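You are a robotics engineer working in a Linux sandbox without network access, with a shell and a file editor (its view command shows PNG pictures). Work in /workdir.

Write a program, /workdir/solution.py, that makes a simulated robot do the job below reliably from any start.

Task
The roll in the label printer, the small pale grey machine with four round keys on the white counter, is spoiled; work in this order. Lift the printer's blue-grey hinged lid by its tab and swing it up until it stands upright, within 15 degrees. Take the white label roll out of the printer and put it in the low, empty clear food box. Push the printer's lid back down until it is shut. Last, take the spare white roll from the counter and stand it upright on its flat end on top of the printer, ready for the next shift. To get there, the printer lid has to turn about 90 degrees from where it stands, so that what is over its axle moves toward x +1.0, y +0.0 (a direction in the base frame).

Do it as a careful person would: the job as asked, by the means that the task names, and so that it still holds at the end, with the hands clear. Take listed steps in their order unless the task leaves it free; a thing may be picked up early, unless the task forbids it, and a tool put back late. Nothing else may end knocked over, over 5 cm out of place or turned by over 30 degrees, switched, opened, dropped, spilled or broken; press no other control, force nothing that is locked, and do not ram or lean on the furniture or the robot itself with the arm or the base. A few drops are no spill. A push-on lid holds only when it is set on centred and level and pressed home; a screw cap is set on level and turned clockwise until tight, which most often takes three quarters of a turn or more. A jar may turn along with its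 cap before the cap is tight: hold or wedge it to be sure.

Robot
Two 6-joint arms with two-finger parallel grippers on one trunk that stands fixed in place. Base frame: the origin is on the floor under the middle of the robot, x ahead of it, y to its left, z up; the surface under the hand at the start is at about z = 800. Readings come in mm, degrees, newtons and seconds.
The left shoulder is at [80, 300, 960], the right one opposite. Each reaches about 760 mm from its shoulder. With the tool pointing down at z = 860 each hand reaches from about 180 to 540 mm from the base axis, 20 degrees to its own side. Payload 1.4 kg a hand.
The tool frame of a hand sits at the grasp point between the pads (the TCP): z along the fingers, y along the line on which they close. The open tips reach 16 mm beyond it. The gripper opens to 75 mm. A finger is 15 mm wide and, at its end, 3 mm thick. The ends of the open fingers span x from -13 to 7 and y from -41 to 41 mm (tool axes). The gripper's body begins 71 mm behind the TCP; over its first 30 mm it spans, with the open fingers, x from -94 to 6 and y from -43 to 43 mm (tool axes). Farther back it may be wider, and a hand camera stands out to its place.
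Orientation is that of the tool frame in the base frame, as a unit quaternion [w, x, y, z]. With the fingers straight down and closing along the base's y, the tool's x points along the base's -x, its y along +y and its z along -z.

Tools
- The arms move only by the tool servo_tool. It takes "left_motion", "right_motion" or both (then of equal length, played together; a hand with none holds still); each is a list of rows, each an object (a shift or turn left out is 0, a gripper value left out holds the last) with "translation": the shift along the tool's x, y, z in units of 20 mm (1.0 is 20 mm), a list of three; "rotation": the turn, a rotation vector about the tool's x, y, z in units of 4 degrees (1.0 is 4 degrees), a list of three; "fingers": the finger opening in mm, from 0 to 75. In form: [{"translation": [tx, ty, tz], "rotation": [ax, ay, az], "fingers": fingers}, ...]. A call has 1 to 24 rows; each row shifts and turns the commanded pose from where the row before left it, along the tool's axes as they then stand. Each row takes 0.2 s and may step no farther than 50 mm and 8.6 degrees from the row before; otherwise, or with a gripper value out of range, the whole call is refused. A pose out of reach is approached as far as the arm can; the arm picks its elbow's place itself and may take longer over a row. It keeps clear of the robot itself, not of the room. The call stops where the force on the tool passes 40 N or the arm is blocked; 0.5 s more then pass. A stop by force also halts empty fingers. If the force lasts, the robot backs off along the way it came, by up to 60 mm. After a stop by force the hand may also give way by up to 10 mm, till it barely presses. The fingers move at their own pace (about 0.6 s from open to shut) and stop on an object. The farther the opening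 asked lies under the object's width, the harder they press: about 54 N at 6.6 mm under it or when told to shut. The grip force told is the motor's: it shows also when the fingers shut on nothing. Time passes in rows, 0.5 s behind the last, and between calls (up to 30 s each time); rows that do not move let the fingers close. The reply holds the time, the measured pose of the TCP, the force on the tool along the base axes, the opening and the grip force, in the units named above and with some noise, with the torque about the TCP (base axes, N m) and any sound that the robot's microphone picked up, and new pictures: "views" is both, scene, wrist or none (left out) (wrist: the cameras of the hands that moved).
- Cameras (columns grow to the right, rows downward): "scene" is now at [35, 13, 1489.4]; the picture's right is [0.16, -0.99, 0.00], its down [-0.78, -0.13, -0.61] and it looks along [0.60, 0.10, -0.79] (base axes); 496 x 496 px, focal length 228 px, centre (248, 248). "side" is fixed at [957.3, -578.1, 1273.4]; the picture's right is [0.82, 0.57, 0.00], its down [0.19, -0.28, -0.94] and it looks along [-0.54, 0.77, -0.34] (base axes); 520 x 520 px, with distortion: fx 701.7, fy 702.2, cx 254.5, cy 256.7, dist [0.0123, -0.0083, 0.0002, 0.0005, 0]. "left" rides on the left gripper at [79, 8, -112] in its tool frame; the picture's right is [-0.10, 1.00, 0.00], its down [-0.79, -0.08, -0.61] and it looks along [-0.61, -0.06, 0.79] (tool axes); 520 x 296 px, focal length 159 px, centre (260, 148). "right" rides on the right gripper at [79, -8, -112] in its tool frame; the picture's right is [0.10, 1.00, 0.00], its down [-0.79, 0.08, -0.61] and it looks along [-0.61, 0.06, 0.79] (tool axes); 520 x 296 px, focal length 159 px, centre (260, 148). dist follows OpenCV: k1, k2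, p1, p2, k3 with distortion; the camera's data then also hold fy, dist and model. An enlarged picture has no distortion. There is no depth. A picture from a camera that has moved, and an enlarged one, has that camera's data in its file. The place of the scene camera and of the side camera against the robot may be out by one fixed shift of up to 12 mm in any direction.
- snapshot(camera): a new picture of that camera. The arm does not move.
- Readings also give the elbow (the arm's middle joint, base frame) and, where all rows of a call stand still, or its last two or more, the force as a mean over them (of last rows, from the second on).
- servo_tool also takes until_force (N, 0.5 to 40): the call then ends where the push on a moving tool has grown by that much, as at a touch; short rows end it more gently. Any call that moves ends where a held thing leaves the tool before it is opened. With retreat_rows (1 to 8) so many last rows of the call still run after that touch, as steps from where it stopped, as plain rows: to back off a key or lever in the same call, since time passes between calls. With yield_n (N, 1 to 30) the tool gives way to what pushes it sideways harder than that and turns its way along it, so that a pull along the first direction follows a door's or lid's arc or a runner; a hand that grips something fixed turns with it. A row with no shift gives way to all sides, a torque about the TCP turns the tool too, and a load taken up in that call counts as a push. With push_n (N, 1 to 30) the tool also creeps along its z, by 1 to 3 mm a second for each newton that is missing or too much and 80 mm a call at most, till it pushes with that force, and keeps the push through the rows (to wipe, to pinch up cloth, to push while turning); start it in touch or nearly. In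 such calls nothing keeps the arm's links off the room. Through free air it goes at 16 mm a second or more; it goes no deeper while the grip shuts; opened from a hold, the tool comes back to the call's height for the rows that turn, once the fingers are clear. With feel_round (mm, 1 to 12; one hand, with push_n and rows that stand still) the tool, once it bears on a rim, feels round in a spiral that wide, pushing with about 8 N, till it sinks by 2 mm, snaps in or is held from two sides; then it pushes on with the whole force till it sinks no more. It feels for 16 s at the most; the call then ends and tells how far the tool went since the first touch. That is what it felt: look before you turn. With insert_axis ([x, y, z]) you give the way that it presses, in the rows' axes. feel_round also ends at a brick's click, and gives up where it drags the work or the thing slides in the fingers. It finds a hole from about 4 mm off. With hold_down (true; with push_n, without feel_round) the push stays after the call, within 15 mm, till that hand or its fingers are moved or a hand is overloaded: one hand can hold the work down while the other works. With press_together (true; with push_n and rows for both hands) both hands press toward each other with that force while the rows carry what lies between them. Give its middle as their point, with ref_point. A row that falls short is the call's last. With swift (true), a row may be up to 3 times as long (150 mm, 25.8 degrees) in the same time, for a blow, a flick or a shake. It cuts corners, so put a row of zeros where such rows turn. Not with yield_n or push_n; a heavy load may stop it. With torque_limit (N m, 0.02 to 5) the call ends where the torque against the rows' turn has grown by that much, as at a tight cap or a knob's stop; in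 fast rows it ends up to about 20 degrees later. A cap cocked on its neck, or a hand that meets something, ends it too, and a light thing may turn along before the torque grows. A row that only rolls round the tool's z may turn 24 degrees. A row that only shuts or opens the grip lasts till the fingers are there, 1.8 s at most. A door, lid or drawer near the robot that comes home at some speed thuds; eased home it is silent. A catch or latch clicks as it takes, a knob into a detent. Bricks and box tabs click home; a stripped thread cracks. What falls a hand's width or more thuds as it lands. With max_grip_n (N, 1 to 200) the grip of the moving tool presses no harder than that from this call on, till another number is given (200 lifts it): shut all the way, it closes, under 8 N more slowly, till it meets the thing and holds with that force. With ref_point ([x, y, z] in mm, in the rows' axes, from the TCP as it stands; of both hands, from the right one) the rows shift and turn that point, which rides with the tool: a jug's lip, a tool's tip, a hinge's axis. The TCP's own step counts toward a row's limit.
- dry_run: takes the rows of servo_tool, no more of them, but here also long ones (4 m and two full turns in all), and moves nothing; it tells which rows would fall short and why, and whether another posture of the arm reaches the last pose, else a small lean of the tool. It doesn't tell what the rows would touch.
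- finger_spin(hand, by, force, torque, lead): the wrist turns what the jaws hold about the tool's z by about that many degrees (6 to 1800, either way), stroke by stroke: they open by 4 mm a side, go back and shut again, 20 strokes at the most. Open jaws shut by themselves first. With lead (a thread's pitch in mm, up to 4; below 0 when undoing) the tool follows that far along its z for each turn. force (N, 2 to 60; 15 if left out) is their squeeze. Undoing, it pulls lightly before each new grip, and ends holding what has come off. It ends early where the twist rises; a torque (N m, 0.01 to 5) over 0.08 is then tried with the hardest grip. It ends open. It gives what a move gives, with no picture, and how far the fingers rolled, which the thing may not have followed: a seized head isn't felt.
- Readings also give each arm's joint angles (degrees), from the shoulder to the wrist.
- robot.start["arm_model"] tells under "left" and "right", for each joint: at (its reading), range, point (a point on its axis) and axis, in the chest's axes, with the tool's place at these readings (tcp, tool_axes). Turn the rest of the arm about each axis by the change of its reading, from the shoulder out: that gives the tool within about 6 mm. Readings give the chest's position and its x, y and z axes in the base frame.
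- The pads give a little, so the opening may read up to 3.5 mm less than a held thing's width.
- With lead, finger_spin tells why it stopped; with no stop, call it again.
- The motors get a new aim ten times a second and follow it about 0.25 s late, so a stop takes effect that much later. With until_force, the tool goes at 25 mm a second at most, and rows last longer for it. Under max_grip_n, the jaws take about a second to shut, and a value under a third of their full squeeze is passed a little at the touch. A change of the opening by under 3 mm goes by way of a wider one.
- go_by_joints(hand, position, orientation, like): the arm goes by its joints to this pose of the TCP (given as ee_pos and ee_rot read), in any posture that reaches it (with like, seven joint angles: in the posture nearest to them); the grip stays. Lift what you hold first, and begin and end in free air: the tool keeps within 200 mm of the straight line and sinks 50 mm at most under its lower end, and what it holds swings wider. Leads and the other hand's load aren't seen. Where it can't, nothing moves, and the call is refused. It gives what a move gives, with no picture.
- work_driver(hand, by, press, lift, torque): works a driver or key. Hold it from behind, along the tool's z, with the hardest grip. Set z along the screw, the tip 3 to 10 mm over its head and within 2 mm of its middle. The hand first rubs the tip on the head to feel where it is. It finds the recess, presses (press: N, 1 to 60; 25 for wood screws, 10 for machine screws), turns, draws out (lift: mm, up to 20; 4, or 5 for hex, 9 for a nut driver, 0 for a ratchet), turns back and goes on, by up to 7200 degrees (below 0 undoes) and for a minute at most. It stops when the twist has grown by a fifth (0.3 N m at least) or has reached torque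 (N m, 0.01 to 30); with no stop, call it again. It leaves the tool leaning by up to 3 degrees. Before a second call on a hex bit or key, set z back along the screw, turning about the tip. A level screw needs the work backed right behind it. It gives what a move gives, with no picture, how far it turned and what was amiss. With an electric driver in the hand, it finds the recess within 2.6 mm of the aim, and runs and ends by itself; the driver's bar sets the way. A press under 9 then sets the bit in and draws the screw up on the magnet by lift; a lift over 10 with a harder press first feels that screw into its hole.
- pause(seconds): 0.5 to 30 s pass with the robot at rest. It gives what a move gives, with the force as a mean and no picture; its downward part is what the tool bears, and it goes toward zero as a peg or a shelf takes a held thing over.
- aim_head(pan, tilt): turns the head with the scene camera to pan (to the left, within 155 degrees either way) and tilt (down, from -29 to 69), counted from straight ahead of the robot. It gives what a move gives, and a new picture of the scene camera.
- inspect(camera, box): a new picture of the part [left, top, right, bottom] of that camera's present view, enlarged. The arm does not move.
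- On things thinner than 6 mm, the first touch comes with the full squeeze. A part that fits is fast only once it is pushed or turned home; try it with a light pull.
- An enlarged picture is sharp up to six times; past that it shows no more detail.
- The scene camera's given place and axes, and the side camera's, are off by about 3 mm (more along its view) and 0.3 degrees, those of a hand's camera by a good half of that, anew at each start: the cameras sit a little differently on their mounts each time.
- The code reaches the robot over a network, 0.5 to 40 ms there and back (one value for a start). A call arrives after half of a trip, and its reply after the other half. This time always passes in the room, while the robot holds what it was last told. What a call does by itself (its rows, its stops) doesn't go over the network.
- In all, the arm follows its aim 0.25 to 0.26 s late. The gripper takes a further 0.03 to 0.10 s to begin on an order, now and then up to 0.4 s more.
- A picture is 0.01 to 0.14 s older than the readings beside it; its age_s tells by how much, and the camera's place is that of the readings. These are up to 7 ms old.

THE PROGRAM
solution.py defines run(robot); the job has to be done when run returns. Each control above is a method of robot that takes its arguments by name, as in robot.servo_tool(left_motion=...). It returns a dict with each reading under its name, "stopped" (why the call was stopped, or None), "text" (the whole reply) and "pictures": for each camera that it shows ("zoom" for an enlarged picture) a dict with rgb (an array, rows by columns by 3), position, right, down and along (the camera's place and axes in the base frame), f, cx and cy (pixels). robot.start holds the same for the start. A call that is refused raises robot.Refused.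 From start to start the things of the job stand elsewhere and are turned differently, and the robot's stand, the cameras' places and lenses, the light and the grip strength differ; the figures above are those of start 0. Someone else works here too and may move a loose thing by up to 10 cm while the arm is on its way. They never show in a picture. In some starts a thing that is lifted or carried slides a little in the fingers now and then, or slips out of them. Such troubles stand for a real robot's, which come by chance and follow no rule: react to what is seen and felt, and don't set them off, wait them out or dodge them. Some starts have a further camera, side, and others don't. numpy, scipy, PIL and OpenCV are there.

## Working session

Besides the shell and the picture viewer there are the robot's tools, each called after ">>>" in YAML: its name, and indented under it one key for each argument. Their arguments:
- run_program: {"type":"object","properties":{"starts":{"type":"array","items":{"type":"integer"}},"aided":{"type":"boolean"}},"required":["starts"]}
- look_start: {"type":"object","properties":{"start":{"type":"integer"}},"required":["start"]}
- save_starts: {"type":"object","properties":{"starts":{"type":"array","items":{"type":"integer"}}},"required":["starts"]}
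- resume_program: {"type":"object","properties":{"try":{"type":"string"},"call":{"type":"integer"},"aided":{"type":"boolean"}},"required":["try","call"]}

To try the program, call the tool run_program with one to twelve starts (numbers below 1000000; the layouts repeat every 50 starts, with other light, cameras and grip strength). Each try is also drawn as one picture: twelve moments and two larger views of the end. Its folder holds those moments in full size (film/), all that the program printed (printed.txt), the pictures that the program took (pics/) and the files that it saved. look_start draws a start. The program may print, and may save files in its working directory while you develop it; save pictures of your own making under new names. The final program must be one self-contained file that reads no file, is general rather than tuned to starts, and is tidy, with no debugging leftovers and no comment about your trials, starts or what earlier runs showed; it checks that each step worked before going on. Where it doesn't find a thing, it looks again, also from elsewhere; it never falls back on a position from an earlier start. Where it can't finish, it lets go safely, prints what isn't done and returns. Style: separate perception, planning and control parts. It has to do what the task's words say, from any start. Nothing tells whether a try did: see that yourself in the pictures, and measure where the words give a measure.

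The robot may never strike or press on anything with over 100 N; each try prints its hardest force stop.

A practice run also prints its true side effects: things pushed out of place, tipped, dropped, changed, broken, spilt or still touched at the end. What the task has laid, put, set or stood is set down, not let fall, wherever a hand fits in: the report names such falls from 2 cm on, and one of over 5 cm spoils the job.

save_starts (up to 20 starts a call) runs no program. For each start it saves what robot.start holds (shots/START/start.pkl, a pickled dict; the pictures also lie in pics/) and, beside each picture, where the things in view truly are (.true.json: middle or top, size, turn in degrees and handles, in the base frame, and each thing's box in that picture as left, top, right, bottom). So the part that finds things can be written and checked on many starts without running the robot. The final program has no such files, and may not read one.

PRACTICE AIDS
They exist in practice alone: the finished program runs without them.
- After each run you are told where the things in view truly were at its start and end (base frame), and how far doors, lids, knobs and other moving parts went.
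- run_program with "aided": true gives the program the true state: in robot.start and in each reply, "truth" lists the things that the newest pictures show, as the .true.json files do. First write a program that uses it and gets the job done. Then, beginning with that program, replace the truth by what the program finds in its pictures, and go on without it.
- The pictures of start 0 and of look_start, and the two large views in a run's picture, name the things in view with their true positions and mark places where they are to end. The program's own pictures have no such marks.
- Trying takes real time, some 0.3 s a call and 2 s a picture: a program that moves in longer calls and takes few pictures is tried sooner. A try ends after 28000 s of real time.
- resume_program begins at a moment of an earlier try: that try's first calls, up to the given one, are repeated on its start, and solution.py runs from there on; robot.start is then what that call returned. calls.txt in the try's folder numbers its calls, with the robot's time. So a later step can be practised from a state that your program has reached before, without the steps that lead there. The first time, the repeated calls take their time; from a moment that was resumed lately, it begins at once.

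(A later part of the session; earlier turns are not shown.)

```bash
cd /workdir && cat src/20_see.py src/21_shapes.py
```

```text
# ======================================================================================
# Perception
# ======================================================================================

class View:
    """A picture with its camera placed in the world. What the hand hides reads as NaN."""

    def __init__(self, picture, correction=None):
        self.rgb = np.asarray(picture["rgb"]).astype(np.float32)
        axes = np.stack([picture["right"], picture["down"], picture["along"]], 1)
        self.camera = Pose(np.array(picture["position"], float), Rotation.from_matrix(axes).as_matrix())
        if correction is not None:
            self.camera = correction * self.camera
        self.focal, self.centre = picture["f"], vec(picture["cx"], picture["cy"]) - 0.5
        self.grey = self.rgb.mean(2)
        self.hidden = np.zeros(self.grey.shape, np.uint8)

    def project(self, points):
        d = (points - self.camera.p) @ self.camera.R
        return self.centre + self.focal * d[..., :2] / np.maximum(d[..., 2:], 1.0)

    def on_level(self, pixels, height):
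        """Where the rays through pixels meet a level plane."""
        flat = (pixels - self.centre) / self.focal
        rays = np.concatenate([flat, np.ones_like(flat[..., :1])], -1) @ self.camera.R.T
        return self.camera.p + rays * ((height - self.camera.p[2]) / rays[..., 2:])

    def pixels_per_mm(self, point):
        return self.focal / np.linalg.norm(point - self.camera.p)

    def box_around(self, points):
        """The part of the picture, of the picture's own shape, that shows these points."""
        size = vec(*self.grey.shape[::-1])
        pixels = np.clip(self.project(points), 0, size)
        extent = size * np.clip((np.ptp(pixels, axis=0) / size).max(), 1 / 6, 1)
        corner = np.clip((pixels.min(0) + pixels.max(0) - extent) / 2, 0, size - extent)
        return [int(round(v)) for v in (*corner, *(corner + extent))]

    def hide(self, points):
        """Mask the convex solid spanned by these points."""
        ahead = points[(points - self.camera.p) @ self.camera.R[:, 2] > 10]
        if len(ahead) > 2:
            hull = cv2.convexHull(np.clip(self.project(ahead), -5000, 5000).astype(np.int32))
            cv2.fillConvexPoly(self.hidden, hull, 1)

    def smooth(self, blur, image=None):
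        image = self.grey if image is None else image
        shown = (self.hidden == 0).astype(np.float32)
        weight = cv2.GaussianBlur(shown, (0, 0), blur)
        out = cv2.GaussianBlur(image * shown, (0, 0), blur) / (weight + 1e-6)
        return np.where(shown > 0, out, np.nan).astype(np.float32)

    @staticmethod
    def sample(image, pixels):
        flat = pixels.reshape(-1, 2).astype(np.float32)
        padded = np.concatenate([flat, np.zeros((-len(flat) % 2048, 2), np.float32)]).reshape(-1, 2048, 2)
        values = cv2.remap(image, padded, None, cv2.INTER_LINEAR, borderValue=(np.nan,) * 3)
        return values.reshape((-1,) + image.shape[2:])[:len(flat)].reshape(pixels.shape[:-1] + image.shape[2:])


# ---- Edge models: rows of (point, tangent, direction toward the brighter side) ----

def line_edges(start, end, bright, gap=4.0):
    start, end = vec(*start), vec(*end)
    count = max(3, int(np.linalg.norm(end - start) / gap))
    points = start + np.linspace(0.05, 0.95, count)[:, None] * (end - start)
    return np.stack(np.broadcast_arrays(points, unit(end - start), vec(*bright)), 1)


def dark_rectangle_edges(x0, x1, y0, y1):
    return np.concatenate([line_edges((x0, y0, 0), (x0, y1, 0), -X), line_edges((x1, y0, 0), (x1, y1, 0), X),
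                           line_edges((x0, y0, 0), (x1, y0, 0), -Y), line_edges((x0, y1, 0), (x1, y1, 0), Y)])


def circle_edges(centre, radius, outward, count):
    out = apply(about(Z, np.arange(count) * 360 / count), X)
    return np.stack([centre + radius * out, np.cross(Z, out), outward * out], 1)


PANEL_EDGES = np.concatenate(
    [dark_rectangle_edges(PANEL[0], PANEL[1], -PANEL[2], PANEL[2]), dark_rectangle_edges(*DISPLAY),
     dark_rectangle_edges(DISPLAY[0], DISPLAY[1], -DISPLAY[3], -DISPLAY[2])]
    + [circle_edges(vec(KEY_X, y, KEY_TOP), radius, outward, 10)
       for y in KEY_YS for radius, outward in zip(KEY_RING, (1, -1))])

Fit = namedtuple("Fit", "pose support covariance")


def nudged(pose, change):
    """Poses shifted and turned in their own axes by six numbers each."""
    return pose * Pose(change[..., :3], turn(change[..., 3:]))


def edge_frames(view, edges, pose):
    """Pixels of edge points, the unit normals toward their bright side, and pixels per mm along these."""
    points = pose.carry(edges[:, 0])
    pixels = view.project(points)
    normal = unit(view.project(points + edges[:, 1] @ pose.R.T) - pixels)[:, ::-1] * vec(1, -1)
    scale = ((view.project(points + edges[:, 2] @ pose.R.T) - pixels) * normal).sum(1)
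    return pixels, normal * np.sign(scale)[:, None], np.abs(scale)


def find_edges(view, image, pixels, normal, reach):
    """The steepest rise of brightness within reach of each pixel: its place and its strength."""
    steps = np.linspace(-1, 1, 25)
    offsets, rows = steps * reach[:, None], np.arange(len(pixels))
    n, t = normal[:, None], normal[:, None, ::-1] * vec(-1, 1)
    at = pixels[:, None] + offsets[..., None] * n
    rise = np.mean([view.sample(image, at + 0.7 * n + k * t) - view.sample(image, at - 0.7 * n + k * t)
                    for k in (-1.5, 0, 1.5)], 0)
    shown, rise = np.isfinite(rise).all(1), np.nan_to_num(rise)
    best = np.argmax(rise * (1 - 0.4 * steps ** 2), 1)
    near = np.abs(offsets - offsets[rows, best][:, None]) < np.maximum(1.5, reach / 6)[:, None]
    weight = np.maximum(rise - 0.6 * rise[rows, best][:, None], 0) * near
    place = (weight * offsets).sum(1) / (weight.sum(1) + 1e-9)
    strength = np.where((best > 0) & (best < len(steps) - 1), rise[rows, best], 0)
    return pixels + place[:, None] * normal, np.where(shown, strength, np.nan)


def fit_edges(view, image, edges, pose, spread, reaches, faintest):
    """Refine a pose on the picture's edges. Support is the share of the visible edges that agree."""
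    change, prior = np.zeros(6), np.diag(np.asarray(spread, float) ** -2)
    for reach in reaches:
        pixels, normal, scale = edge_frames(view, edges, nudged(pose, change))
        found, strength = find_edges(view, image, pixels, normal, np.maximum(reach * scale, 1.5))
        usable = np.nan_to_num(strength) > faintest

        def misfit(c):
            return ((view.project(nudged(pose, c).carry(edges[:, 0])) - found) * normal).sum(-1)

        for _ in range(4):
            off = misfit(change)
            slope = (misfit(change + 0.01 * np.eye(6)) - off).T / 0.01
            weight = 4 * usable / (1 + (off / np.maximum(0.25 * reach * scale, 0.3)) ** 2) ** 2
            information = slope.T @ (weight[:, None] * slope) + prior
            change = change - np.linalg.solve(information, slope.T @ (weight * off) + prior @ change)
    agree = usable & (np.abs(misfit(change)) < np.maximum(0.6 * scale, 0.7))
    support = agree.sum() / max(np.isfinite(strength).sum(), 0.55 * len(edges))
    return Fit(nudged(pose, change), support, 4 * np.linalg.inv(information))


def correlation(values, pattern):
    """Correlation of each row of values with the pattern; rows that are mostly hidden score low."""
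    shown = np.isfinite(values)
    count = shown.sum(-1, keepdims=True) + 1e-9
    values = np.nan_to_num(values)
    a = (values - values.sum(-1, keepdims=True) / count) * shown
    b = (pattern - (pattern * shown).sum(-1, keepdims=True) / count) * shown
    score = (a * b).sum(-1) / np.sqrt((a * a).sum(-1) * (b * b).sum(-1) + 1e-6)
    return score * np.clip(count[..., 0] / (0.55 * len(pattern)), 0, 1)


# ---- The printer ----

def panel_pattern(blur, gap):
    """Points on the printer's top and how bright they look through a blur."""
    x, y = np.meshgrid(np.arange(FRONT - 20, BAY_START + 20), np.arange(-HALF_WIDTH - 20, HALF_WIDTH + 21))
    tone = np.full(x.shape, 0.85)
    plate = (x > PANEL[0]) & (x < PANEL[1]) & (abs(y) < PANEL[2])
    tone[plate] = 0.38
    tone[plate & (x > KEY_X - 27) & (x < KEY_X - 14) & (abs(y) < 70)] = 0.52
    tone[(x > DISPLAY[0]) & (x < DISPLAY[1]) & (abs(y) > DISPLAY[2]) & (abs(y) < DISPLAY[3])] = 0.02
    tone[(x > BAY_START + 1) & (abs(y) < HALF_WIDTH)] = 0.45
    for key_y in KEY_YS:
        tone[np.hypot(x - KEY_X, y - key_y) < 11] = 0.3
    keep = ((x % gap == 0) & (y % gap == 0) & (x >= FRONT - blur) & (x <= BAY_START)
            & (abs(y) <= HALF_WIDTH + blur))
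    return np.stack([x[keep], y[keep], 0 * x[keep]], 1), cv2.GaussianBlur(tone, (0, 0), blur)[keep]


def panel_scores(view, poses, blur, gap):
    points, tone = panel_pattern(blur, gap)
    image = view.smooth(0.7 * blur * view.pixels_per_mm(poses.p.mean(0)))
    batches = np.array_split(np.arange(len(poses.p)), len(poses.p) // 4000 + 1)
    return np.concatenate([correlation(view.sample(image, view.project(poses.pick(b).carry(points))), tone)
                           for b in batches])


def fit_panel(view, guess, spread):
    """The printer's pose near a guess: a shrinking random search on brightness, then the edges."""
    image = view.smooth(0.6, 255 * (view.grey / 255) ** 1.2)
    random, spread, fits = np.random.default_rng(0), np.asarray(spread, float), []
    for attempt in range(4):
        mean, shape = np.zeros(6), np.diag(spread)
        for blur in (6, 6, 6, 5, 4):
            changes = mean + random.normal(size=(1200, 6)) @ shape.T
            scores = panel_scores(view, nudged(guess, changes), blur, 5) - 0.003 * ((changes / spread) ** 2).sum(1)
            best = changes[np.argsort(-scores)[:30]]
            mean, shape = best.mean(0), np.linalg.cholesky(1.5 * np.cov(best.T) + np.diag(spread / 100) ** 2)
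        reaches = (8, 6, 4, 3, 3, 2, 1.2, 1.2)[attempt % 3:]
        fits.append(fit_edges(view, image, PANEL_EDGES, nudged(guess, mean), 3 * spread, reaches, 4))
        if fits[-1].support > 0.8:
            break
    return max(fits, key=lambda fit: fit.support)


def search_panel(view, region):
    """The likeliest pose of the printer in a region (x from, x to, y from, y to) of the counter."""
    x, y, heading = np.meshgrid(np.arange(*region[:2], 8), np.arange(*region[2:], 8), np.arange(-180, 180, 10))
    poses = standing(x.ravel(), y.ravel(), PANEL_HEIGHT, heading.ravel())
    poses = poses.pick(np.argsort(-panel_scores(view, poses, 6, 14))[:400])
    return poses.pick(np.argmax(panel_scores(view, poses, 4, 5)))


def hand_solids(opening):
    """Corner points of the fingers and of the gripper's body, in the tool's frame."""
    solids = [block_corners((-96, -45, -100), (7, 45, -64))]
    for sign in (1, -1):
        for part in (FINGER_OUTLINE[:4] + FINGER_OUTLINE[-1:], FINGER_OUTLINE[3:]):
            solids.append(np.array([(x + 2.5 * np.sign(x), sign * (opening / 2 + y), z + 2)
                                    for x, z, thick in part for y in (-2.5, thick + 4)]))
    return solids




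# ---- Pale things on a pale counter: matching outlines to the directions of edges ----

# Points and tangents of a thing's edges, how much each counts, and rows of points on its faces
# along which the shade is even.
Outline = namedtuple("Outline", "points tangents weights faces")
Match = namedtuple("Match", "pose score")
SURE, LIKELY = 0.72, 0.53           # scores that end a search
EXPECTED, KNOWN = 0.42, 0.3         # scores that will do where the thing should be, or is known to be


def disc(radius):
    return cv2.getStructuringElement(cv2.MORPH_ELLIPSE, (2 * round(radius) + 1,) * 2)


def without_cords(view, scale):
    """The view with long, thin, dark things masked."""
    tone = cv2.GaussianBlur(np.log(view.grey + 8), (0, 0), 0.7)
    grooves = (cv2.morphologyEx(tone, cv2.MORPH_BLACKHAT, disc(8 * scale)) > 0.5) & (view.hidden == 0)
    _, labels, boxes, _ = cv2.connectedComponentsWithStats(np.uint8(grooves))
    long = np.hypot(boxes[:, 2], boxes[:, 3]) > 38 * scale
    masked = copy.copy(view)
    masked.hidden = view.hidden | cv2.dilate(np.uint8(grooves & long[labels]), disc(scale + 1))
    return masked


class Matcher:
    """Scores outlines against one view. Paper may be so much darker (as a logarithm) than the pale things."""

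    def __init__(self, view, scale, darkest=0.6):
        self.view, self.scale, self.fields = view, scale, {}
        gy, gx = np.gradient(view.smooth(max(1.0, 0.9 * scale), 100 * np.log(view.grey + 25)))
        power = gx ** 2 + gy ** 2
        floor = max(5 * np.nanpercentile(power, 30), (0.35 / scale) ** 2)
        self.directions = np.nan_to_num(np.dstack([gx ** 2 - gy ** 2, 2 * gx * gy]) / (power + floor)[..., None])
        self.directions *= np.nan_to_num(power / (power + 12 * floor) + 0.5)[..., None] / 1.2
        self.unseen = np.where(np.isfinite(power), 0, np.nan).astype(np.float32)
        colour = np.log(cv2.GaussianBlur(view.rgb, (0, 0), 1.5 * scale) + 8)
        pale = (view.grey > np.percentile(view.grey, 60)) & (np.ptp(colour, axis=2) < 0.45)
        colour -= np.median(colour[pale] if pale.any() else colour.reshape(-1, 3), 0)
        self.teal = np.clip((colour[..., 1:].mean(2) - colour[..., 0]) / 0.13, 0, 1) + self.unseen
        self.tinted = np.clip(np.ptp(colour, axis=2) / 0.12 - 0.6, 0, 1) + self.unseen
        self.shade = -colour.mean(2) + self.unseen
        self.unlike_paper = np.maximum(self.tinted, np.clip((self.shade / darkest - 1) * 2, 0, 1))

    def field(self, blur):
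        if blur not in self.fields:
            spread = cv2.GaussianBlur(self.directions, (0, 0), blur * self.scale)
            self.fields[blur] = (spread * math.hypot(1, blur / 2.5) + self.unseen[..., None]).astype(np.float32)
        return self.fields[blur]

    def edge_score(self, outline, blur):
        pixels = self.view.project(outline.points)
        u, v = np.moveaxis(unit(self.view.project(outline.points + outline.tangents) - pixels), -1, 0)
        field = self.view.sample(self.field(blur), pixels)
        agreement = np.minimum(field[..., 0] * (v * v - u * u) - field[..., 1] * 2 * u * v, 1)
        seen = np.isfinite(agreement) * outline.weights
        return (np.nan_to_num(agreement) * seen).sum(-1) / np.maximum(seen.sum(-1), 0.75 * outline.weights.sum(-1))

    def mean_at(self, image, points, unseen=0.0):
        return np.nan_to_num(self.view.sample(image, self.view.project(points)), nan=unseen).mean(-1)

    def face_flaws(self, outline):
        """How coloured, dark or patchy the faces look."""
        if outline.faces is None:
            return 0.0
        shade = self.view.sample(self.shade, self.view.project(outline.faces))
        step = np.nan_to_num(abs(np.diff(shade))).max(-1, initial=0)
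        return (0.8 * self.mean_at(self.unlike_paper, outline.faces) + 0.5 * np.clip(step / 0.2 - 1.2, 0, 1)).mean(-1)

    def score(self, shape, poses, blur):
        scores = []
        for part in np.array_split(np.arange(len(poses.p)), len(poses.p) // 3000 + 1):
            outline = shape(poses.pick(part), self.view.camera.p)
            scores.append(self.edge_score(outline, blur) - self.face_flaws(outline))
        return np.concatenate(scores)

    def refine(self, shape, guess, spread):
        """The best pose near a guess; the spread is of shifts and turns along the world's axes."""
        random, spread = np.random.default_rng(0), np.asarray(spread, float) + 1e-3
        mean, extent = np.zeros(6), np.diag(spread)
        for blur in (3, 2, 1.2, 0.7, 0.7, 0.7):
            changes = mean + random.normal(size=(300, 6)) @ extent.T
            poses = Pose(guess.p + changes[:, :3], turn(changes[:, 3:]) @ guess.R)
            order = np.argsort(0.004 * ((changes / spread) ** 2).sum(1) - self.score(shape, poses, blur))
            best = changes[order[:20]]
            mean, extent = best.mean(0), np.linalg.cholesky(1.5 * np.cov(best.T) + np.diag(spread / 50) ** 2)
        pose = Pose(guess.p + mean[:3], turn(mean[3:]) @ guess.R)
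        return Match(pose, self.score(shape, stack([pose]), 0.7)[0])

    def find(self, shape, poses, spread, count=5):
        """The best separate matches among candidate poses, refined."""
        poses = poses.pick(np.isfinite(self.view.sample(self.unseen, self.view.project(poses.p))))
        scores, matches = self.score(shape, poses, 3) if len(poses.p) else np.zeros(0), []
        while len(matches) < count and np.isfinite(scores).any():
            best = poses.pick(np.argmax(scores))
            scores[np.linalg.norm(poses.p - best.p, axis=1) < 18] = -np.inf
            matches.append(self.refine(shape, best, spread))
        return sorted(matches, key=lambda match: -match.score)


def roll_outline(rolls, eye):
    """The rims, the sides and the core of rolls as seen from a point."""
    axis = rolls.R[..., 2] * np.sign(((eye - rolls.p) * rolls.R[..., 2]).sum(-1, keepdims=True))
    frames = Pose(rolls.p, facing(axis, eye - rolls.p))
    out, _, up = frames.local(eye).T[..., None]
    half, end = np.arccos(np.clip(ROLL_RADIUS / out, -1, 0.9)), ROLL_LENGTH / 2
    end_seen = np.clip((up - end) / np.hypot(out, up) / 0.25, 0, 1)
    shares, ring = np.linspace(-0.92, 0.92, 12), np.linspace(0, 2 * math.pi, 8, endpoint=False) + 0 * half

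    def arc(angles, radius, height, weight):
        cos, sin = np.cos(angles), np.sin(angles)
        return points_of(radius * cos, radius * sin, height), points_of(-sin, cos, 0), weight + 0 * cos

    parts = [arc(half * shares, ROLL_RADIUS, end, 1), arc(half * shares, ROLL_RADIUS, -end, 1),
             arc(math.pi + (math.pi - half) * shares, ROLL_RADIUS, end, end_seen),
             arc(ring, CORE_RADIUS, end, 1.5 * end_seen)]
    for sign in (1, -1):
        side = arc(sign * half + np.zeros(8), ROLL_RADIUS, np.linspace(-25, 25, 8), 1.5 * out / np.hypot(out, up))
        parts.append((side[0], Z + 0 * side[0], side[2]))
    points, tangents, weights = (np.concatenate(part, 1) for part in zip(*parts))
    faces = [arc(half * share + np.zeros(4), ROLL_RADIUS, vec(-21, -7, 7, 21), 1)[0] for share in (-0.6, -0.2, 0.2, 0.6)]
    faces.append(np.where(end_seen[..., None] > 0.99, arc(ring[:, 1::2], 18, end, 1)[0], faces[1]))
    return Outline(frames.carry(points), tangents @ np.swapaxes(frames.R, 1, 2), weights,
                   np.stack([frames.carry(row) for row in faces], 1))


def shaded_roll_outline(rolls, eye):
    """For a roll in the shade of the fingers, whose faces tell nothing."""
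    return roll_outline(rolls, eye)._replace(faces=None)


def rounded_rectangle(size, corner):
    """Points along a level outline, and the outward normals there."""
    x, y = size[:2] - corner
    quarter = ([(x, t * y, 0) for t in (0.25, 0.75)] + [(x, y, a) for a in (15, 45, 75)]
               + [(t * x, y, 90) for t in (0.1, 0.3, 0.5, 0.7, 0.9)])
    centres, normals = np.array(quarter) * vec(1, 1, 0), apply(about(Z, np.array(quarter)[:, 2]), X)
    mirrors = np.array([(1, 1, 1), (-1, 1, 1), (1, -1, 1), (-1, -1, 1)])[:, None]
    return ((centres + corner * normals + size[2] * Z) * mirrors).reshape(-1, 3), (normals * mirrors).reshape(-1, 3)


BOX_EDGES = [np.concatenate(part) for part in zip(rounded_rectangle(BOX_RIM - vec(0.7, 0.7, 2), BOX_CORNER + 2),
                                                  rounded_rectangle(BOX_FOOT, BOX_CORNER - 2))]
BOX_FACES = np.array([(x, y, z) for x in (-55, -20, 20, 55) for y in (-24, 24) for z in (2, 45)], float)


def box_outline(boxes, eye):
    """The rim, and the side of the foot that faces the eye. Long straight edges are common and count less."""
    points, normals = boxes.carry(BOX_EDGES[0]), BOX_EDGES[1] @ np.swapaxes(boxes.R, 1, 2)
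    faces_eye = np.clip((unit(eye - points) * normals).sum(-1) / 0.15, 0, 1)
    weights = np.where(BOX_EDGES[0][:, 2] > 30, 1.0, faces_eye) * (1 - 0.45 * BOX_EDGES[1][:, 1] ** 4)
    return Outline(points, np.cross(Z, normals), weights, boxes.carry(BOX_FACES)[:, :, None])


def grid_over(centre, reach, gap, headings=(0.0,)):
    """Columns of x, y and heading that cover a square."""
    steps = np.arange(-reach, reach + 1, gap)
    return [a.ravel() for a in np.meshgrid(centre[0] + steps, centre[1] + steps, headings)]


def find_box(view, centre, reach, possible):
    """Matches of the box around a point, among the poses that are possible."""
    x, y, heading = grid_over(centre, reach, 8, np.arange(0, 180, 7.5))
    boxes, matcher = standing(x, y, COUNTER, heading), Matcher(view, view.pixels_per_mm(centre))
    return matcher.find(box_outline, boxes.pick(possible(boxes)), (5, 5, 2, 0, 0, 5))


def fit_box(view, guess):
    return Matcher(view, view.pixels_per_mm(guess.p)).refine(box_outline, guess, (5, 5, 2, 0, 0, 3))


def find_rolls(view, centre, reach, possible):
    """Matches of rolls that stand or lie on the level of a point, among the poses that are possible."""
    scale = view.pixels_per_mm(centre)
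    matcher, matches = Matcher(without_cords(view, scale), scale), []
    for lying in (False, True):
        x, y, heading = grid_over(centre, reach, 6, np.arange(0, 180, 15.0) if lying else (0.0,))
        rolls = resting_rolls(x, y, centre[2], heading if lying else None)
        matches += matcher.find(roll_outline, rolls.pick(possible(rolls)), (4, 4, 2, 0, 0, 8 * lying), 4)
    return matches


def find_roll_in_bay(view, printer):
    """Matches of a roll in its dark cradle or, failing that, anyhow in the bay."""
    view.hide(printer.carry(FRONT_CORNERS))
    cradle = printer * CRADLE
    matcher = Matcher(view, view.pixels_per_mm(cradle.p), darkest=0.3)
    normals = apply(printer.R @ about(Y, np.arange(-50, 51, 10.0)), Z)
    normals = normals[normals @ unit(view.camera.p - cradle.p) > 0.5]
    crown = cradle.p + ROLL_RADIUS * normals[:, None] + np.linspace(-25, 25, 9)[:, None] * cradle.R[:, 2]
    if (matcher.mean_at(matcher.unlike_paper, crown.reshape(-1, 3)) < 0.22
            and matcher.refine(roll_outline, cradle, (3, 3, 3, 1, 1, 1)).pose.gap(cradle)[0] < 6):
        return [Match(cradle, 1.0)]
    random = np.random.default_rng(0)
    axes = facing(unit(random.normal(size=(30000, 3)) * vec(0.6, 1, 0.6)), X)
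    rolls = printer * Pose(random.uniform((86, -52, -48), (134, 52, -8), (30000, 3)), axes)
    return [Match(pose, score + 0.1) for pose, score in matcher.find(roll_outline, rolls, (3, 3, 3, 8, 8, 8))]


def fit_roll(view, guess, spread):
    scale = view.pixels_per_mm(guess.p)
    return Matcher(without_cords(view, scale), scale).refine(roll_outline, guess, spread)


def fit_held_roll(view, tool, guess):
    """A roll's frame in the tool. It can slide and pivot between the pads."""
    from_tool = copy.copy(view)
    from_tool.camera = tool.inverse() * view.camera
    matcher = Matcher(from_tool, from_tool.pixels_per_mm(guess.p))
    return matcher.refine(shaded_roll_outline, guess, (5, 1, 5, 1, 6, 1))


LID_EDGES = np.concatenate(
    [line_edges((-LID_LENGTH, -HALF_WIDTH, 0), (-LID_LENGTH, HALF_WIDTH, 0), -X, 6)]
    + [line_edges((-LID_LENGTH, sign * HALF_WIDTH, 0), (-20, sign * HALF_WIDTH, 0), sign * Y, 6) for sign in (1, -1)])
LID_FACE = np.array([(x, y, 0) for x in np.arange(-102, -10, 15) for y in np.arange(-75, 76, 25)], float)


def lid_angle(view, printer):
    """The lid's angle that best explains the edges and the blue-grey colour, and its score."""
    angles = np.arange(-2, 108, 0.5)
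    lids = lid_frame(printer, angles) * Pose((LID_UNDER + LID_TOP) / 2 * Z, np.eye(3))
    matcher = Matcher(view, view.pixels_per_mm(printer.at(HINGE)))
    outline = Outline(lids.carry(LID_EDGES[:, 0]), LID_EDGES[:, 1] @ np.swapaxes(lids.R, 1, 2),
                      np.ones(len(LID_EDGES)), lids.carry(LID_FACE))
    beyond = lids.carry(LID_EDGES[:, 0] + 9 * LID_EDGES[:, 2])
    scores = (matcher.edge_score(outline, 1.2) + matcher.mean_at(matcher.teal, outline.faces, 0.5)
              - 0.5 * matcher.mean_at(matcher.teal, beyond))
    return angles[np.argmax(scores)], scores.max()


class Chart:
    """Where the counter is bare, as the scene camera sees it."""

    CELL, ORIGIN = 4.0, vec(200, -640)

    def __init__(self, view, known):
        """Known things are lists of corner points; they are not clutter, but leave no room either."""
        self.x, self.y = np.meshgrid(self.ORIGIN[0] + self.CELL * np.arange(170), self.ORIGIN[1] + self.CELL * np.arange(320))
        pixels = view.project(points_of(self.x, self.y, COUNTER))
        bare = view.sample(Matcher(view, 0.4).unlike_paper, pixels) < 0.6
        for corners in known:
            view.hide(corners)
        covered = view.sample(view.hidden.astype(np.float32), pixels) > 0
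        cabinet = ((~bare & ~covered)[abs(self.y[:, 0]) < 350].mean(0) > 0.75) & (self.x[0] < 600)
        self.edge = self.x[0][cabinet].max(initial=self.ORIGIN[0]) + 8
        counter = self.x > self.edge
        self.clear = self.CELL * cv2.distanceTransform(np.uint8(bare | covered | ~counter), cv2.DIST_L2, 5)
        self.room = self.CELL * cv2.distanceTransform(np.uint8(bare & counter & ~covered), cv2.DIST_L2, 5)

    def to_clutter(self, x, y):
        row, column = ((v - origin) / self.CELL + 0.5 for v, origin in zip((y, x), self.ORIGIN[::-1]))
        rows, columns = self.clear.shape
        return self.clear[np.clip(row, 0, rows - 1).astype(int), np.clip(column, 0, columns - 1).astype(int)]


class Tangle:
    """Dark things, such as a cord, next to a roll: the space that no view has shown to be free of them."""

    REACH = 55.0

    def __init__(self, roll, *blinds):
        """Blinds are solids that nothing can be in or be seen through; the first is the roll's."""
        steps = np.arange(-90, 91, 2.5)
        points = foot_of(roll) + points_of(*np.meshgrid(steps, steps, steps[steps > 6])).reshape(-1, 3)
        distances = np.array([blind.distance(points.T) for blind in blinds])
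        self.roll, self.blinds = roll, blinds
        self.points = points[(distances[0] < self.REACH) & (distances.min(0) > 1.5)]
        self.votes = np.zeros(len(self.points), int)

    def carve(self, view):
        """Take in one more view, lined up with the others on the roll itself."""
        match, scale = fit_roll(view, self.roll, (6, 6, 3, 0, 0, 0)), view.pixels_per_mm(self.roll.p)
        if match.score < KNOWN:
            return
        view.camera = view.camera.shifted(self.roll.p - match.pose.p)
        dark = cv2.dilate(np.float32(Matcher(view, 0.6 * scale).shade > 0.72), disc(1.2 * scale))
        view.hide(self.roll.carry(ROLL_POINTS * vec(0.4, 0.4, 1))[2::3])
        seen = view.sample(np.where(view.hidden, np.float32(np.nan), dark), view.project(self.points))
        rays = self.points[:, :, None] + np.arange(0, 120, 6) * unit(view.camera.p - self.points)[:, :, None]
        in_sight = np.min([blind.distance(rays).min(-1) for blind in self.blinds], 0) > 0
        left = ~(in_sight & (seen < 0.5))
        self.points, self.votes = self.points[left], (self.votes + (in_sight & (seen >= 0.5)))[left]

    def spots(self, votes, within=REACH):
        """Points, about 6 mm apart, that looked dark in so many views and lie so near the roll."""
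        points = self.points[(self.votes >= votes) & (self.blinds[0].distance(self.points.T) < within)]
        cell = np.unique(points // 7, axis=0, return_inverse=True)[1].ravel()
        counts = np.bincount(cell)
        return np.stack([np.bincount(cell, column) / counts for column in points.T], -1)[counts > 2]
```

```bash
cd /workdir && cat src/30_plan.py src/31_rolls.py
```

```text
# ======================================================================================
# Planning
# ======================================================================================

# ---- What is in the way ----

class Solid(namedtuple("Solid", "frame low high comfort rounding drum", defaults=(0.0, False))):
    """A block, or a drum about z, and the distance that the hand likes to keep from it."""

    def distance(self, points):
        """Signed distances of points, given as rows of x, y and z."""
        back = np.swapaxes(self.frame.R, -1, -2).astype(np.float32)
        x, y, z = np.moveaxis(back @ (points - self.frame.p[..., None].astype(np.float32)), -2, 0)
        local = (np.sqrt(x * x + y * y), 0.0, z) if self.drum else (x, y, z)
        a, b, c = (np.maximum(float(lo) - v, v - float(hi)) for v, lo, hi in zip(local, self.low, self.high))
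        outside = np.sqrt(np.maximum(a, 0) ** 2 + np.maximum(b, 0) ** 2 + np.maximum(c, 0) ** 2)
        return outside + np.minimum(np.maximum(np.maximum(a, b), c), 0) - self.rounding


class Clutter(namedtuple("Clutter", "chart comfort")):
    """Unknown things on the counter. They may be flat, so they deter the hand but never bar it."""

    def distance(self, points):
        x, y, z = np.moveaxis(points, -2, 0)
        return np.maximum(np.maximum(self.chart.to_clutter(x, y), z - COUNTER - CLUTTER_HEIGHT), 0) + 0.45 * self.comfort


ROOM = [Solid(WORLD, (-1000, -2000, 0), (2000, 2000, COUNTER), 10),
        Solid(WORLD, (-200, -420, 0), (150, 420, 950), 30),         # the robot's shoulders
        Solid(WORLD, (-200, -80, 0), (120, 80, 1700), 30)]          # and its neck


def printer_solids(printer):
    """The keys, the front block with its outlet, and the bay's walls and shelves, which the fingertips may graze."""
    back, side, foot = HINGE[0], HALF_WIDTH, COUNTER - PANEL_HEIGHT - 30
    blocks = [((KEY_X - 11, -68, -20), (KEY_X + 11, 68, KEY_TOP), 12),
              ((FRONT, -side, foot), (BAY_FRONT, side, 0), 6),
              ((OUTLET_FRONT, -45, foot), (FRONT, 45, -25), 8),
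              ((BAY_BACK, -side, foot), (back, side, 0), 6),
              ((BAY_START, BAY_SIDE, foot), (back, side, 0), 6),
              ((BAY_START, -side, foot), (back, -BAY_SIDE, 0), 6),
              ((BAY_START, SHELF_EDGE, foot), (back, side, SHELF_TOP - 2), 3),
              ((BAY_START, -side, foot), (back, -SHELF_EDGE, SHELF_TOP - 2), 3),
              ((BAY_START, -side, foot), (back, side, BAY_FLOOR), 3)]
    return [Solid(printer, *block) for block in blocks]


def printer_bulk(printer, top):
    return Solid(printer, (FRONT, -HALF_WIDTH, -100), (HINGE[0], HALF_WIDTH, top), 0)


def lid_solids(printer, angle, comfort=10):
    """The lid's plate and its tab."""
    lid = lid_frame(printer, angle)
    return [Solid(lid, (-LID_LENGTH, -HALF_WIDTH, LID_UNDER), (0, HALF_WIDTH, LID_TOP), comfort),
            Solid(lid, (TAB_X - TAB_HALF_THICK, -TAB_HALF_WIDTH, 0),
                  (TAB_X + TAB_HALF_THICK, TAB_HALF_WIDTH, TAB_TOP), comfort)]


def box_solids(box, comfort=7):
    """The four leaning walls."""
    walls = []
    for heading in (0, 90, 180, 270):
        across, along = (0, 1) if heading % 180 == 0 else (1, 0)
        lean = math.degrees(math.atan2(BOX_MOUTH[across] - BOX_FOOT[across], BOX_MOUTH[2]))
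        frame = box * standing(0, 0, 0, heading) * Pose(BOX_FOOT[across] * X, about(Y, lean))
        walls.append(Solid(frame, (0, -BOX_RIM[along], -20), (5, BOX_RIM[along], BOX_RIM[2] + 1), comfort))
    return walls


def roll_solid(roll, comfort=10):
    return Solid(roll, (-99, -99, -ROLL_LENGTH / 2), (ROLL_RADIUS, 99, ROLL_LENGTH / 2), comfort, drum=True)


def arm_solids(model, tool):
    """The other arm, with its tool at a pose."""
    joints = skeleton(model.side, model.joints(tool)[0])[0] + model.errors[6:9]
    solids = [Solid(tool, (-96, -55, -90), (7, 55, -50), 25), Solid(tool, (-60, -42, -50), (7, 42, -10), 25),
              Solid(tool, (-44, 0, -190), (-44, 0, -90), 25, 32), Solid(tool, (0, 0, -128), (87, 0, -128), 25, 20)]
    for start, end in zip(joints[1:], joints[2:]):
        link = Pose(start, Rotation.align_vectors(end - start, Z)[0].as_matrix())
        solids.append(Solid(link, (0, 0, 0), (0, 0, np.linalg.norm(end - start)), 30, 50))
    return solids


# ---- The shape of the hand and of what it holds ----

def finger_points():
    """Points on the finger at the +y side when shut: the edges of both faces, and the inner face."""
    corners = np.array(FINGER_OUTLINE[-2:] + FINGER_OUTLINE[:-4], float)
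    points = [(x, 0, z) for z in range(-50, 10, 10) for x in range(-4, z - 10, -14)]
    for gap, share in ((6, 0), (11, 1)):
        for a, b in zip(corners, corners[1:]):
            steps = np.linspace(0, 1, math.ceil(np.linalg.norm(b - a) / gap), endpoint=False)
            points += [(x, share * thick, z) for x, z, thick in a + steps[:, None] * (b - a)]
    return np.array(points)


FINGER_POINTS = finger_points()
HAND_BALLS = np.array(
    [(x, y, -78, 16) for x in (-84, -58, -32, -6) for y in (-32, -11, 11, 32)]
    + [(-44, 0, z, 32) for z in (-105, -135, -165)] + [(x, 0, -131, 10) for x in (5, 30, 55)]
    + [(87, y, -123, 17) for y in (-8, 8)], float)
ROLL_POINTS = np.array([(ROLL_RADIUS * math.cos(a), ROLL_RADIUS * math.sin(a), z * ROLL_LENGTH / 2)
                        for a in np.radians(np.arange(0, 360, 22.5)) for z in (-1, 0, 1)])

# A stretch of motion: tool poses (samples by steps), the fingers' opening, what to keep clear of,
# and the frame of a held roll in the tool.
Leg = namedtuple("Leg", "poses opening solids held", defaults=(None,))
Plan = namedtuple("Plan", "side values legs strain cost")


def lack(room, comfort):
    """0 where there is comfortable room, 1 where there is none, and more beyond that."""
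    return np.maximum(0, 1 - room / comfort)


def reach_strain(model, leg):
    return lack(model.freedom(leg.poses), 8)


def contact_strain(model, leg):
    poses = leg.poses
    if not leg.solids:
        return np.zeros(poses.p.shape[:-1])
    fingers = FINGER_POINTS + np.reshape(leg.opening, (-1, 1, 1, 1)) / 2 * Y
    elbow, wrist, hand = np.moveaxis(skeleton(model.side, model.joints(poses)[0])[0][..., 1:, :], -2, 0)
    links = np.stack([hand, wrist, 0.75 * wrist + 0.25 * elbow, 0.5 * (wrist + elbow)], -2) + model.errors[6:9]
    parts = [(poses.carry(fingers), 0), (poses.carry(fingers * vec(1, -1, 1)), 0),
             (poses.carry(HAND_BALLS[:, :3]), HAND_BALLS[:, 3]), (links, vec(55, 45, 40, 40))]
    if leg.held is not None:
        parts.append(((poses * leg.held).carry(ROLL_POINTS), 0))
    points = np.swapaxes(np.concatenate([p for p, _ in parts], -2), -1, -2).astype(np.float32, order="C")
    radii = np.concatenate([np.broadcast_to(r, p.shape[-2]) for p, r in parts]).astype(np.float32)
    return np.max([lack((solid.distance(points) - radii).min(-1), solid.comfort) for solid in leg.solids], 0)


def search(model, propose, bounds, guess=None):
    """The values within bounds for which the proposed motion strains least.

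    propose(*values) takes columns of samples and returns legs, further strains and a penalty.
    A plan can be carried out if its strain is under 1.
    """
    random, (low, high) = np.random.default_rng(0), np.array(bounds, float).T
    everything = (reach_strain, contact_strain)

    def rate(samples, checks):
        legs, strains, penalty = propose(*samples.T[..., None])
        strains = list(strains) + [check(model, leg) for leg in legs for check in checks]
        worst = np.array([s.max(-1) for s in strains])
        cost = (worst ** 2 + 5 * np.maximum(worst - 0.85, 0)).sum(0) + 0.5 * sum((s ** 2).mean(-1) for s in strains)
        return cost + penalty[:, 0], worst.max(0), legs

    def fittest(samples, count, checks):
        costs = np.concatenate([rate(part, checks)[0] for part in np.array_split(samples, len(samples) // 300 + 1)])
        return samples[np.argsort(costs)[:count]]

    best = np.array([low if guess is None else guess], float)
    if guess is None or rate(best, everything)[0][0] > 0.1:
        reachable = fittest(random.uniform(low, high, (1000 * len(low), len(low))), 70 * len(low), (reach_strain,))
        best = fittest(np.concatenate([best, reachable]), 40, everything)
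        for keep in np.geomspace(30, 5, len(low) + 2).astype(int):
            first, second, third = best[random.integers(len(best), size=(3, 150))]
            noise = random.normal(size=first.shape) * (high - low) * 0.15 ** random.uniform(1, 2.6, (150, 1))
            children = np.clip(first + random.uniform(0, 0.7, (150, 1)) * (second - third) + noise, low, high)
            best = fittest(np.concatenate([best, children]), keep, everything)
    cost, strain, legs = rate(best[:1], everything)
    return Plan(model.side, best[0], [unstack(leg.poses.pick(0)) for leg in legs], strain[0], cost[0])


def cheapest(plans):
    return min(plans, key=lambda plan: plan.cost)


def holding(point, axes, in_tool=np.zeros(3)):
    """Tool poses with these axes that bring a point of the tool to a place."""
    place = point - apply(axes, in_tool)
    return Pose(place, np.broadcast_to(axes, place.shape + (3,)))


def drawn_back(pose, shift, shares=(1.0, 0.6, 0.3, 0.12, 0.0)):
    """A straight line that ends at the pose."""
    return holding(pose.p + shift * np.array(shares)[:, None], pose.R)


# ---- Getting about ----

def parking_pose(side):
    """Beside the counter's working area, out of the scene camera's way."""
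    return Pose(vec(240, 450 * SIDES[side], 1010), tool_axes(40.0 * SIDES[side], 10.0))


def waiting_pose(side, chart):
    """Out of the scene camera's way too, but over the counter, for a hand that holds something."""
    return Pose(vec(chart.edge + 80, 410 * SIDES[side], 950), tool_axes(18.0 * SIDES[side], 32.0))


def plan_transit(model, start, goal, opening, around, held=None):
    """A path by the joints, bowed as much as it takes. The second leg has the poses in between."""
    first, last = model.joints(stack([start, goal]))[0]
    shares = np.linspace(0, 1, 6 + int(max(abs(last - first).max() / 7, start.gap(goal)[0] / 30)))[1:-1]
    wary = [solid._replace(comfort=max(solid.comfort, 22)) for solid in around]

    def propose(bulge, *detour):
        hump = np.sin(math.pi * shares) ** bulge
        path = model.pose(first + (last - first) * shares[:, None] + hump[..., None] * np.stack(detour, -1))
        sagged = path.shifted(-min(25, start.gap(goal)[0] / 8) * hump[..., None] * Z)
        return [Leg(sagged, opening, wary, held), Leg(path, opening, [])], [], sum((d / 110) ** 2 for d in detour)

    return search(model, propose, [(0.5, 1.5), (-20, 20), (-40, 15)] + [(-35, 35)] * 4, guess=(1, 0, 0, 0, 0, 0, 0))


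def plan_look(model, target, axes, around):
    """A pose with nearly these axes from which the hand camera looks down on a target."""
    wary = [solid._replace(comfort=45) for solid in around]

    def propose(x, y, z, *twist):
        pose = holding(target, turn(np.stack(twist, -1)) @ axes, points_of(x, y, z))
        steepness = unit(pose.at(HAND_CAMERA) - target)[..., 2]
        penalty = ((x - 10) / 70) ** 2 + (y / 60) ** 2 + ((z - 115) / 120) ** 2 + sum((t / 90) ** 2 for t in twist)
        return [Leg(pose, OPEN, wary)], [lack(steepness - 0.3, 0.4)], penalty

    return search(model, propose, [(-20, 45), (-50, 50), (70, 220)] + [(-50, 50)] * 3)


# ---- The lid ----

TAB_PINCH, TAB_IN_TOOL = vec(TAB_X - 1, 0, 15), vec(2, 0, 7.5)
PRESS_GAP = 5.0


def plan_lift(model, printer, around):
    """Pinch the tab by its ends and let it pivot between the pads. Legs: approach, swing."""
    shares = np.linspace(0, 1, 9)

    def propose(first_tilt, middle_tilt, last_tilt, angle):
        angles = angle * shares
        tilts = (1 - shares) ** 2 * first_tilt + 2 * shares * (1 - shares) * middle_tilt + shares ** 2 * last_tilt
        swing = holding(lid_frame(printer, angles).at(TAB_PINCH), printer.R @ tool_axes(0.0, tilts), TAB_IN_TOOL)
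        first = swing.pick((slice(None), [0]))
        approach = drawn_back(first, -45 * first.R[..., 2], (1.0, 0.5, 0.2))
        fixed = around + printer_solids(printer)
        legs = [Leg(approach, OPEN, fixed + lid_solids(printer, 0.0, 5)),
                Leg(swing, 2 * TAB_HALF_WIDTH, fixed + lid_solids(printer, angles, 1.5)[:1])]
        return legs, [], (UPRIGHT - angle) / 40 + ((first_tilt - 30) / 80) ** 2 + ((last_tilt - first_tilt) / 120) ** 2

    return search(model, propose, [(5, 58), (5, 70), (5, 80), (30, UPRIGHT)])


def droop(in_lid, opening):
    """How many degrees the lid sinks until it lies on the lower finger."""
    finger = FINGER_POINTS + opening[..., None, None] / 2 * Y
    x, y, z = np.moveaxis(in_lid.carry(np.concatenate([finger, finger * vec(1, -1, 1)], -2)), -1, 0)
    under = (z < 0) & (x > -LID_LENGTH) & (abs(y) < HALF_WIDTH)
    return np.where(under, np.degrees(np.arctan2(LID_UNDER - z, -x)), 30).min(-1)


def plan_cage(model, printer, start, goal, around, at_start=()):
    """Take the lid's edge loosely between the fingers and swing it toward an angle.
    Legs: approach, swing, and the retreat in reverse. The first value is the fingers' opening."""
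    shares, toward = np.linspace(0, 1, 7), -SIDES[model.side]

    def propose(opening, angle, radius, across, offset, *axes):
        angles = start + (angle - start) * shares
        lid = lid_frame(printer, angles)
        R = tool_axes(*(a + (b - a) * shares for a, b in zip(axes[:3], axes[3:])))
        swing = holding(lid.at(points_of(-radius, across, offset)), R)
        in_lid = lid.inverse() * swing
        tips = [in_lid.at(points_of(0, sign * opening / 2, 11)) for sign in (1, -1)]
        inset = np.minimum(*(np.minimum(HALF_WIDTH - abs(t[..., 1]), LID_LENGTH + t[..., 0]) for t in tips))
        straddle = np.minimum(np.maximum(tips[0][..., 2], tips[1][..., 2]), -np.minimum(tips[0][..., 2], tips[1][..., 2]))
        outward = -apply(lid.R, unit(in_lid.R[..., 2] * vec(1, 1, 0)))
        ways = [drawn_back(swing.pick((slice(None), [k])), 55 * outward[:, [k]], (1.0, 0.6, 0.3, 0.0)) for k in (0, -1)]
        fixed = around + printer_solids(printer)
        legs = [Leg(ways[0], opening, fixed + lid_solids(printer, start, 9) + list(at_start)),
                Leg(swing, opening, fixed + lid_solids(printer, angles, 5)),
                Leg(ways[1], opening, fixed + lid_solids(printer, angle, 5))]
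        miss = angle - droop(in_lid.pick((slice(None), [-1])), opening) - goal
        penalty = abs(miss) / (10 if goal > start else 30) + (opening / 90) ** 2 + (1 - radius / LID_LENGTH) ** 2
        return legs, [lack(inset - 4, 9), lack(straddle, 4)], penalty

    axes = [sorted((-25 * toward, 100 * toward)), (5, 100), (-115, 115)]
    return search(model, propose, [(24, 50), (goal, min(goal + 40, 104)), (55, 104), (-80, 80), (-12, 10)] + 2 * axes)


def plan_press(model, printer, around):
    """The shut fingertips come down on the lid beside its tab. The leg ends just above it."""
    def propose(x, y, heading, tilt):
        point = lid_frame(printer, 0.0).at(points_of(x, y, LID_TOP + PRESS_GAP))
        pose = holding(point, tool_axes(heading, tilt), vec(6.5, 0, 14))
        solids = around + printer_solids(printer) + lid_solids(printer, 0.0, 12)[1:]
        penalty = ((x + 96) / 40) ** 2 + ((abs(y) - 52) / 50) ** 2 + ((tilt - 25) / 90) ** 2
        return [Leg(drawn_back(pose, 50 * Z), 0.0, solids)], [], penalty

    return search(model, propose, [(-100, -70), (-72, 72), (-90, 90), (10, 62)])


# ---- The rolls ----

# The roll's frame in the tool, its width there, the opening to approach with, and how poor the hold is.
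Hold = namedtuple("Hold", "roll width opening poorness")
# A place for a roll: a frame on the surface, how far off it the roll may be, whether it is to stand,
# and from how high it is lowered.
Spot = namedtuple("Spot", "frame slack upright height")


def end_grip(depth, forward, skew, twist):
    """A roll held by its flat ends."""
    roll = Pose(points_of(forward, 0, depth), about(X, skew) @ about(Z, twist) @ facing(Y, Z))
    poorness = (depth / 38) ** 4 + (forward / 25) ** 2 + (skew / 18) ** 2 + (twist / 18) ** 2
    return Hold(roll, ROLL_LENGTH, OPEN, poorness)


def side_grip(lean, along, ahead=0.0):
    """A roll held across its diameter, with its axis leaning away from the fingers."""
    axes = about(Y, lean)
    roll = Pose(vec(-3, 0, 0) + apply(axes, points_of(-ahead, 0, along)), facing(axes[..., 2], Z))
    poorness = ((along - 8 * axes[..., 2, 2]) / 30) ** 2 + ((lean - 38) / 110) ** 2 + (ahead / 7) ** 2
    return Hold(roll, 2 * ROLL_RADIUS, OPEN, poorness)


def squared(hold):
    """The pads square up a roll that they take by its ends."""
    return hold._replace(roll=Pose(hold.roll.p, facing(Y, Z))) if hold.width == ROLL_LENGTH else hold


GRIP_BOUNDS = {end_grip: [(2, 29), (-8, 8), (-12, 12), (-12, 12)], side_grip: [(10, 170), (-16, 16)]}
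WAY_BOUNDS = [(-1, 1), (-120, 120), (0, 1.5)]


def way_to(side, roll, hold, length, flip, spin, slant):
    """A straight way down to the pose in which the tool has this hold of the roll."""
    outward = unit((roll.p - arm_foot(side)) * vec(1, 1, 0))
    axis = roll.R[..., 2] * np.where(flip > 0, 1, -1)[..., None]
    tool = Pose(roll.p, facing(axis, outward - Z) @ about(Z, spin)) * hold.roll.inverse()
    return drawn_back(tool, length * unit(Z - slant[..., None] * tool.R[..., 2]))


def oddness(flip, spin, slant):
    return (spin / 200) ** 2 + (slant / 3) ** 2


def pick_leg(side, roll, hold, around, *way):
    return Leg(way_to(side, roll, hold, 80, *way), hold.opening, around + [roll_solid(roll, 7)])


def place_bounds(spot):
    return [(-spot.slack[0], spot.slack[0]), (-spot.slack[1], spot.slack[1]), (-90, 90)] + WAY_BOUNDS


def place_legs(side, spot, hold, around, x, y, heading, *way):
    """The way down with the roll, the same way up with open fingers, and a penalty."""
    roll = spot.frame * resting_rolls(x, y, 0, None if spot.upright else heading)
    down = way_to(side, roll, hold, spot.height, *way)
    legs = [Leg(down.shifted(10 * Z), hold.width, around, hold.roll), Leg(down, hold.width + 14, around)]
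    return legs, 0.3 * ((x / spot.slack[0]) ** 2 + (y / spot.slack[1]) ** 2) + oddness(*way)


def plan_pick(grip, model, roll, around, spot=None):
    """A hold of the roll with which it can also be set down at the spot. Returns the plan and the hold."""
    count = len(GRIP_BOUNDS[grip])

    def propose(*values):
        hold, way = grip(*values[:count]), values[count:count + 3]
        legs, penalty = place_legs(model.side, spot, hold, around, *values[count + 3:]) if spot else ([], 0)
        return [pick_leg(model.side, roll, hold, around, *way)] + legs, [], hold.poorness + oddness(*way) + penalty

    plan = search(model, propose, GRIP_BOUNDS[grip] + WAY_BOUNDS + (place_bounds(spot) if spot else []))
    return plan, grip(*plan.values[:count])


def hand_gap(tool, points, inner, outer):
    """How far points are from the hand, whose fingers sweep between two openings; negative inside it."""
    x, y, z = np.moveaxis(tool.inverse().carry(points), -1, 0)
    outline = np.max([x - 6.5, z - 15, 0.67 * (z - 14) - 0.74 * (x + 7)], 0)
    fingers = np.max([outline, inner / 2 - abs(y), abs(y) - outer / 2 - 3 - 0.3 * np.maximum(-z - 5, 0)], 0)
    return np.minimum(fingers, np.max([z + 56, abs(y) - 55, abs(x + 45) - 52], 0)).min(-1)


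def plan_disentangle(spots, model, roll, around, spot):
    """As plan_pick, for a standing roll with a cord around it. The way leads sideways first, then up.
    The cord bends, so brushing it is a lesser evil than catching it in the fingers."""
    sideways, upward = vec(65, 65, 65, 48, 34, 22, 11, 0)[:, None], vec(70, 35, 0, 0, 0, 0, 0, 0)[:, None]

    def propose(lean, along, ahead, spin, heading, rise, *place):
        hold = side_grip(lean, along, ahead)
        tool = way_to(model.side, roll, hold, 0, -1 + 0 * spin, spin, 0 * spin).pick((slice(None), [0]))
        out = (about(Z, bearing(-tool.R[..., 2]) + heading) @ about(-Y, rise))[..., 0]
        way = holding(tool.p + sideways * out + upward * Z, tool.R)
        gaps = [(1.0, hand_gap(tool, spots, -OPEN, OPEN)), (0.4, hand_gap(way, spots, OPEN, OPEN)),
                (0.4, hand_gap(way, spots, hold.width, hold.width)),
                (0.6, roll_solid(way * hold.roll).distance(spots.T).min(-1))]
        touching = sum(weight * (lack(gap, 9) ** 2).max(-1, keepdims=True) for weight, gap in gaps)
        legs, penalty = place_legs(model.side, spot, hold, around, *place)
        penalty = penalty + hold.poorness + touching + (spin / 300) ** 2 + (heading / 200) ** 2 + ((rise - 70) / 200) ** 2
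        return [Leg(way, OPEN, around + [roll_solid(roll, 7)])] + legs, [], penalty

    bounds = [(2, 70), (-16, 24), (-6, 6), (-150, 150), (-180, 180), (8, 90)]
    plan = search(model, propose, bounds + place_bounds(spot))
    return plan, side_grip(*plan.values[:3])


def plan_place(model, spot, hold, around):
    """The last leg is the way down."""
    def propose(*values):
        legs, penalty = place_legs(model.side, spot, hold, around, *values)
        return legs, [], penalty

    return search(model, propose, place_bounds(spot))


def spot_in_box(box, upright):
    return Spot(box.shifted(BOX_FLOOR * Z), (40, 10), upright, 110)


def spot_on_lid(printer):
    behind_tab = TAB_X + TAB_HALF_THICK + ROLL_RADIUS + 14
    return Spot(lid_frame(printer, 0.0) * standing(behind_tab, 0, LID_TOP), (8, 40), True, 65)


def spot_on_counter(chart, things, sides, near, upright):
    """A bare place on the counter, within easy reach of all of these arms and not far from a point."""
    points = points_of(chart.x, chart.y, COUNTER + 45).reshape(-1, 3)
    room = np.min([chart.room.ravel()] + [solid.distance(points.T) for solid in things], 0)
    far = np.max([np.linalg.norm((points - arm_foot(side))[:, :2], axis=1) for side in sides], 0)
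    costs = np.maximum(abs(far - 380), 50) + 8 * np.maximum(65 - room, 0) + 0.15 * np.linalg.norm(points - near, axis=1)
    return Spot(standing(*points[np.argmin(costs), :2], COUNTER), (8, 8), upright, 65)


# ---- Sliding the printer, where its bay is out of reach ----

FOOTPRINT = np.array([(x, y, -45) for x in np.linspace(OUTLET_FRONT + 15, HINGE[0], 8)
                      for y in np.linspace(-HALF_WIDTH, HALF_WIDTH, 6)])


def slid(printer, distance, heading, turned):
    middle = printer.at(PRINTER_MIDDLE) + distance[..., None] * about(Z, heading)[..., 0]
    return holding(middle, printer.R @ about(Z, turned), PRINTER_MIDDLE)


def plan_slide(model, printer, neighbours):
    """The least slide of the printer that lets this arm take the roll. The first values are for slid."""
    def propose(distance, heading, turned, *values):
        moved, hold = slid(printer, distance, heading, turned), end_grip(*values[:4])
        around = ROOM + printer_solids(moved) + lid_solids(moved, UPRIGHT)
        footprint = np.swapaxes(moved.carry(FOOTPRINT), -1, -2)
        crowding = [lack(solid.distance(footprint).min(-1), 20) for solid in neighbours]
        leg = pick_leg(model.side, moved * CRADLE, hold, around, *values[4:])
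        return [leg], crowding, hold.poorness + (distance / 90) ** 2 + (turned / 25) ** 2

    return search(model, propose, [(0, 70), (100, 260), (-15, 15)] + GRIP_BOUNDS[end_grip] + WAY_BOUNDS)


def plan_drag(model, printer, goal, around):
    """Pinch the tab of the shut lid and take the printer along. Legs: approach, drag."""
    stations = stack([printer.toward(goal, share) for share in np.linspace(0, 1, 4)])

    def propose(tilt):
        drag = holding(stations.at(HINGE + TAB_PINCH), stations.R @ tool_axes(0.0, tilt), TAB_IN_TOOL)
        first = drag.pick((slice(None), [0]))
        approach = drawn_back(first, -45 * first.R[..., 2], (1.0, 0.5, 0.2))
        legs = [Leg(approach, OPEN, around + printer_solids(printer) + lid_solids(printer, 0.0, 5)),
                Leg(drag, 2 * TAB_HALF_WIDTH, around + printer_solids(stations))]
        return legs, [], ((tilt - 30) / 80) ** 2

    return search(model, propose, [(5, 58)])
```

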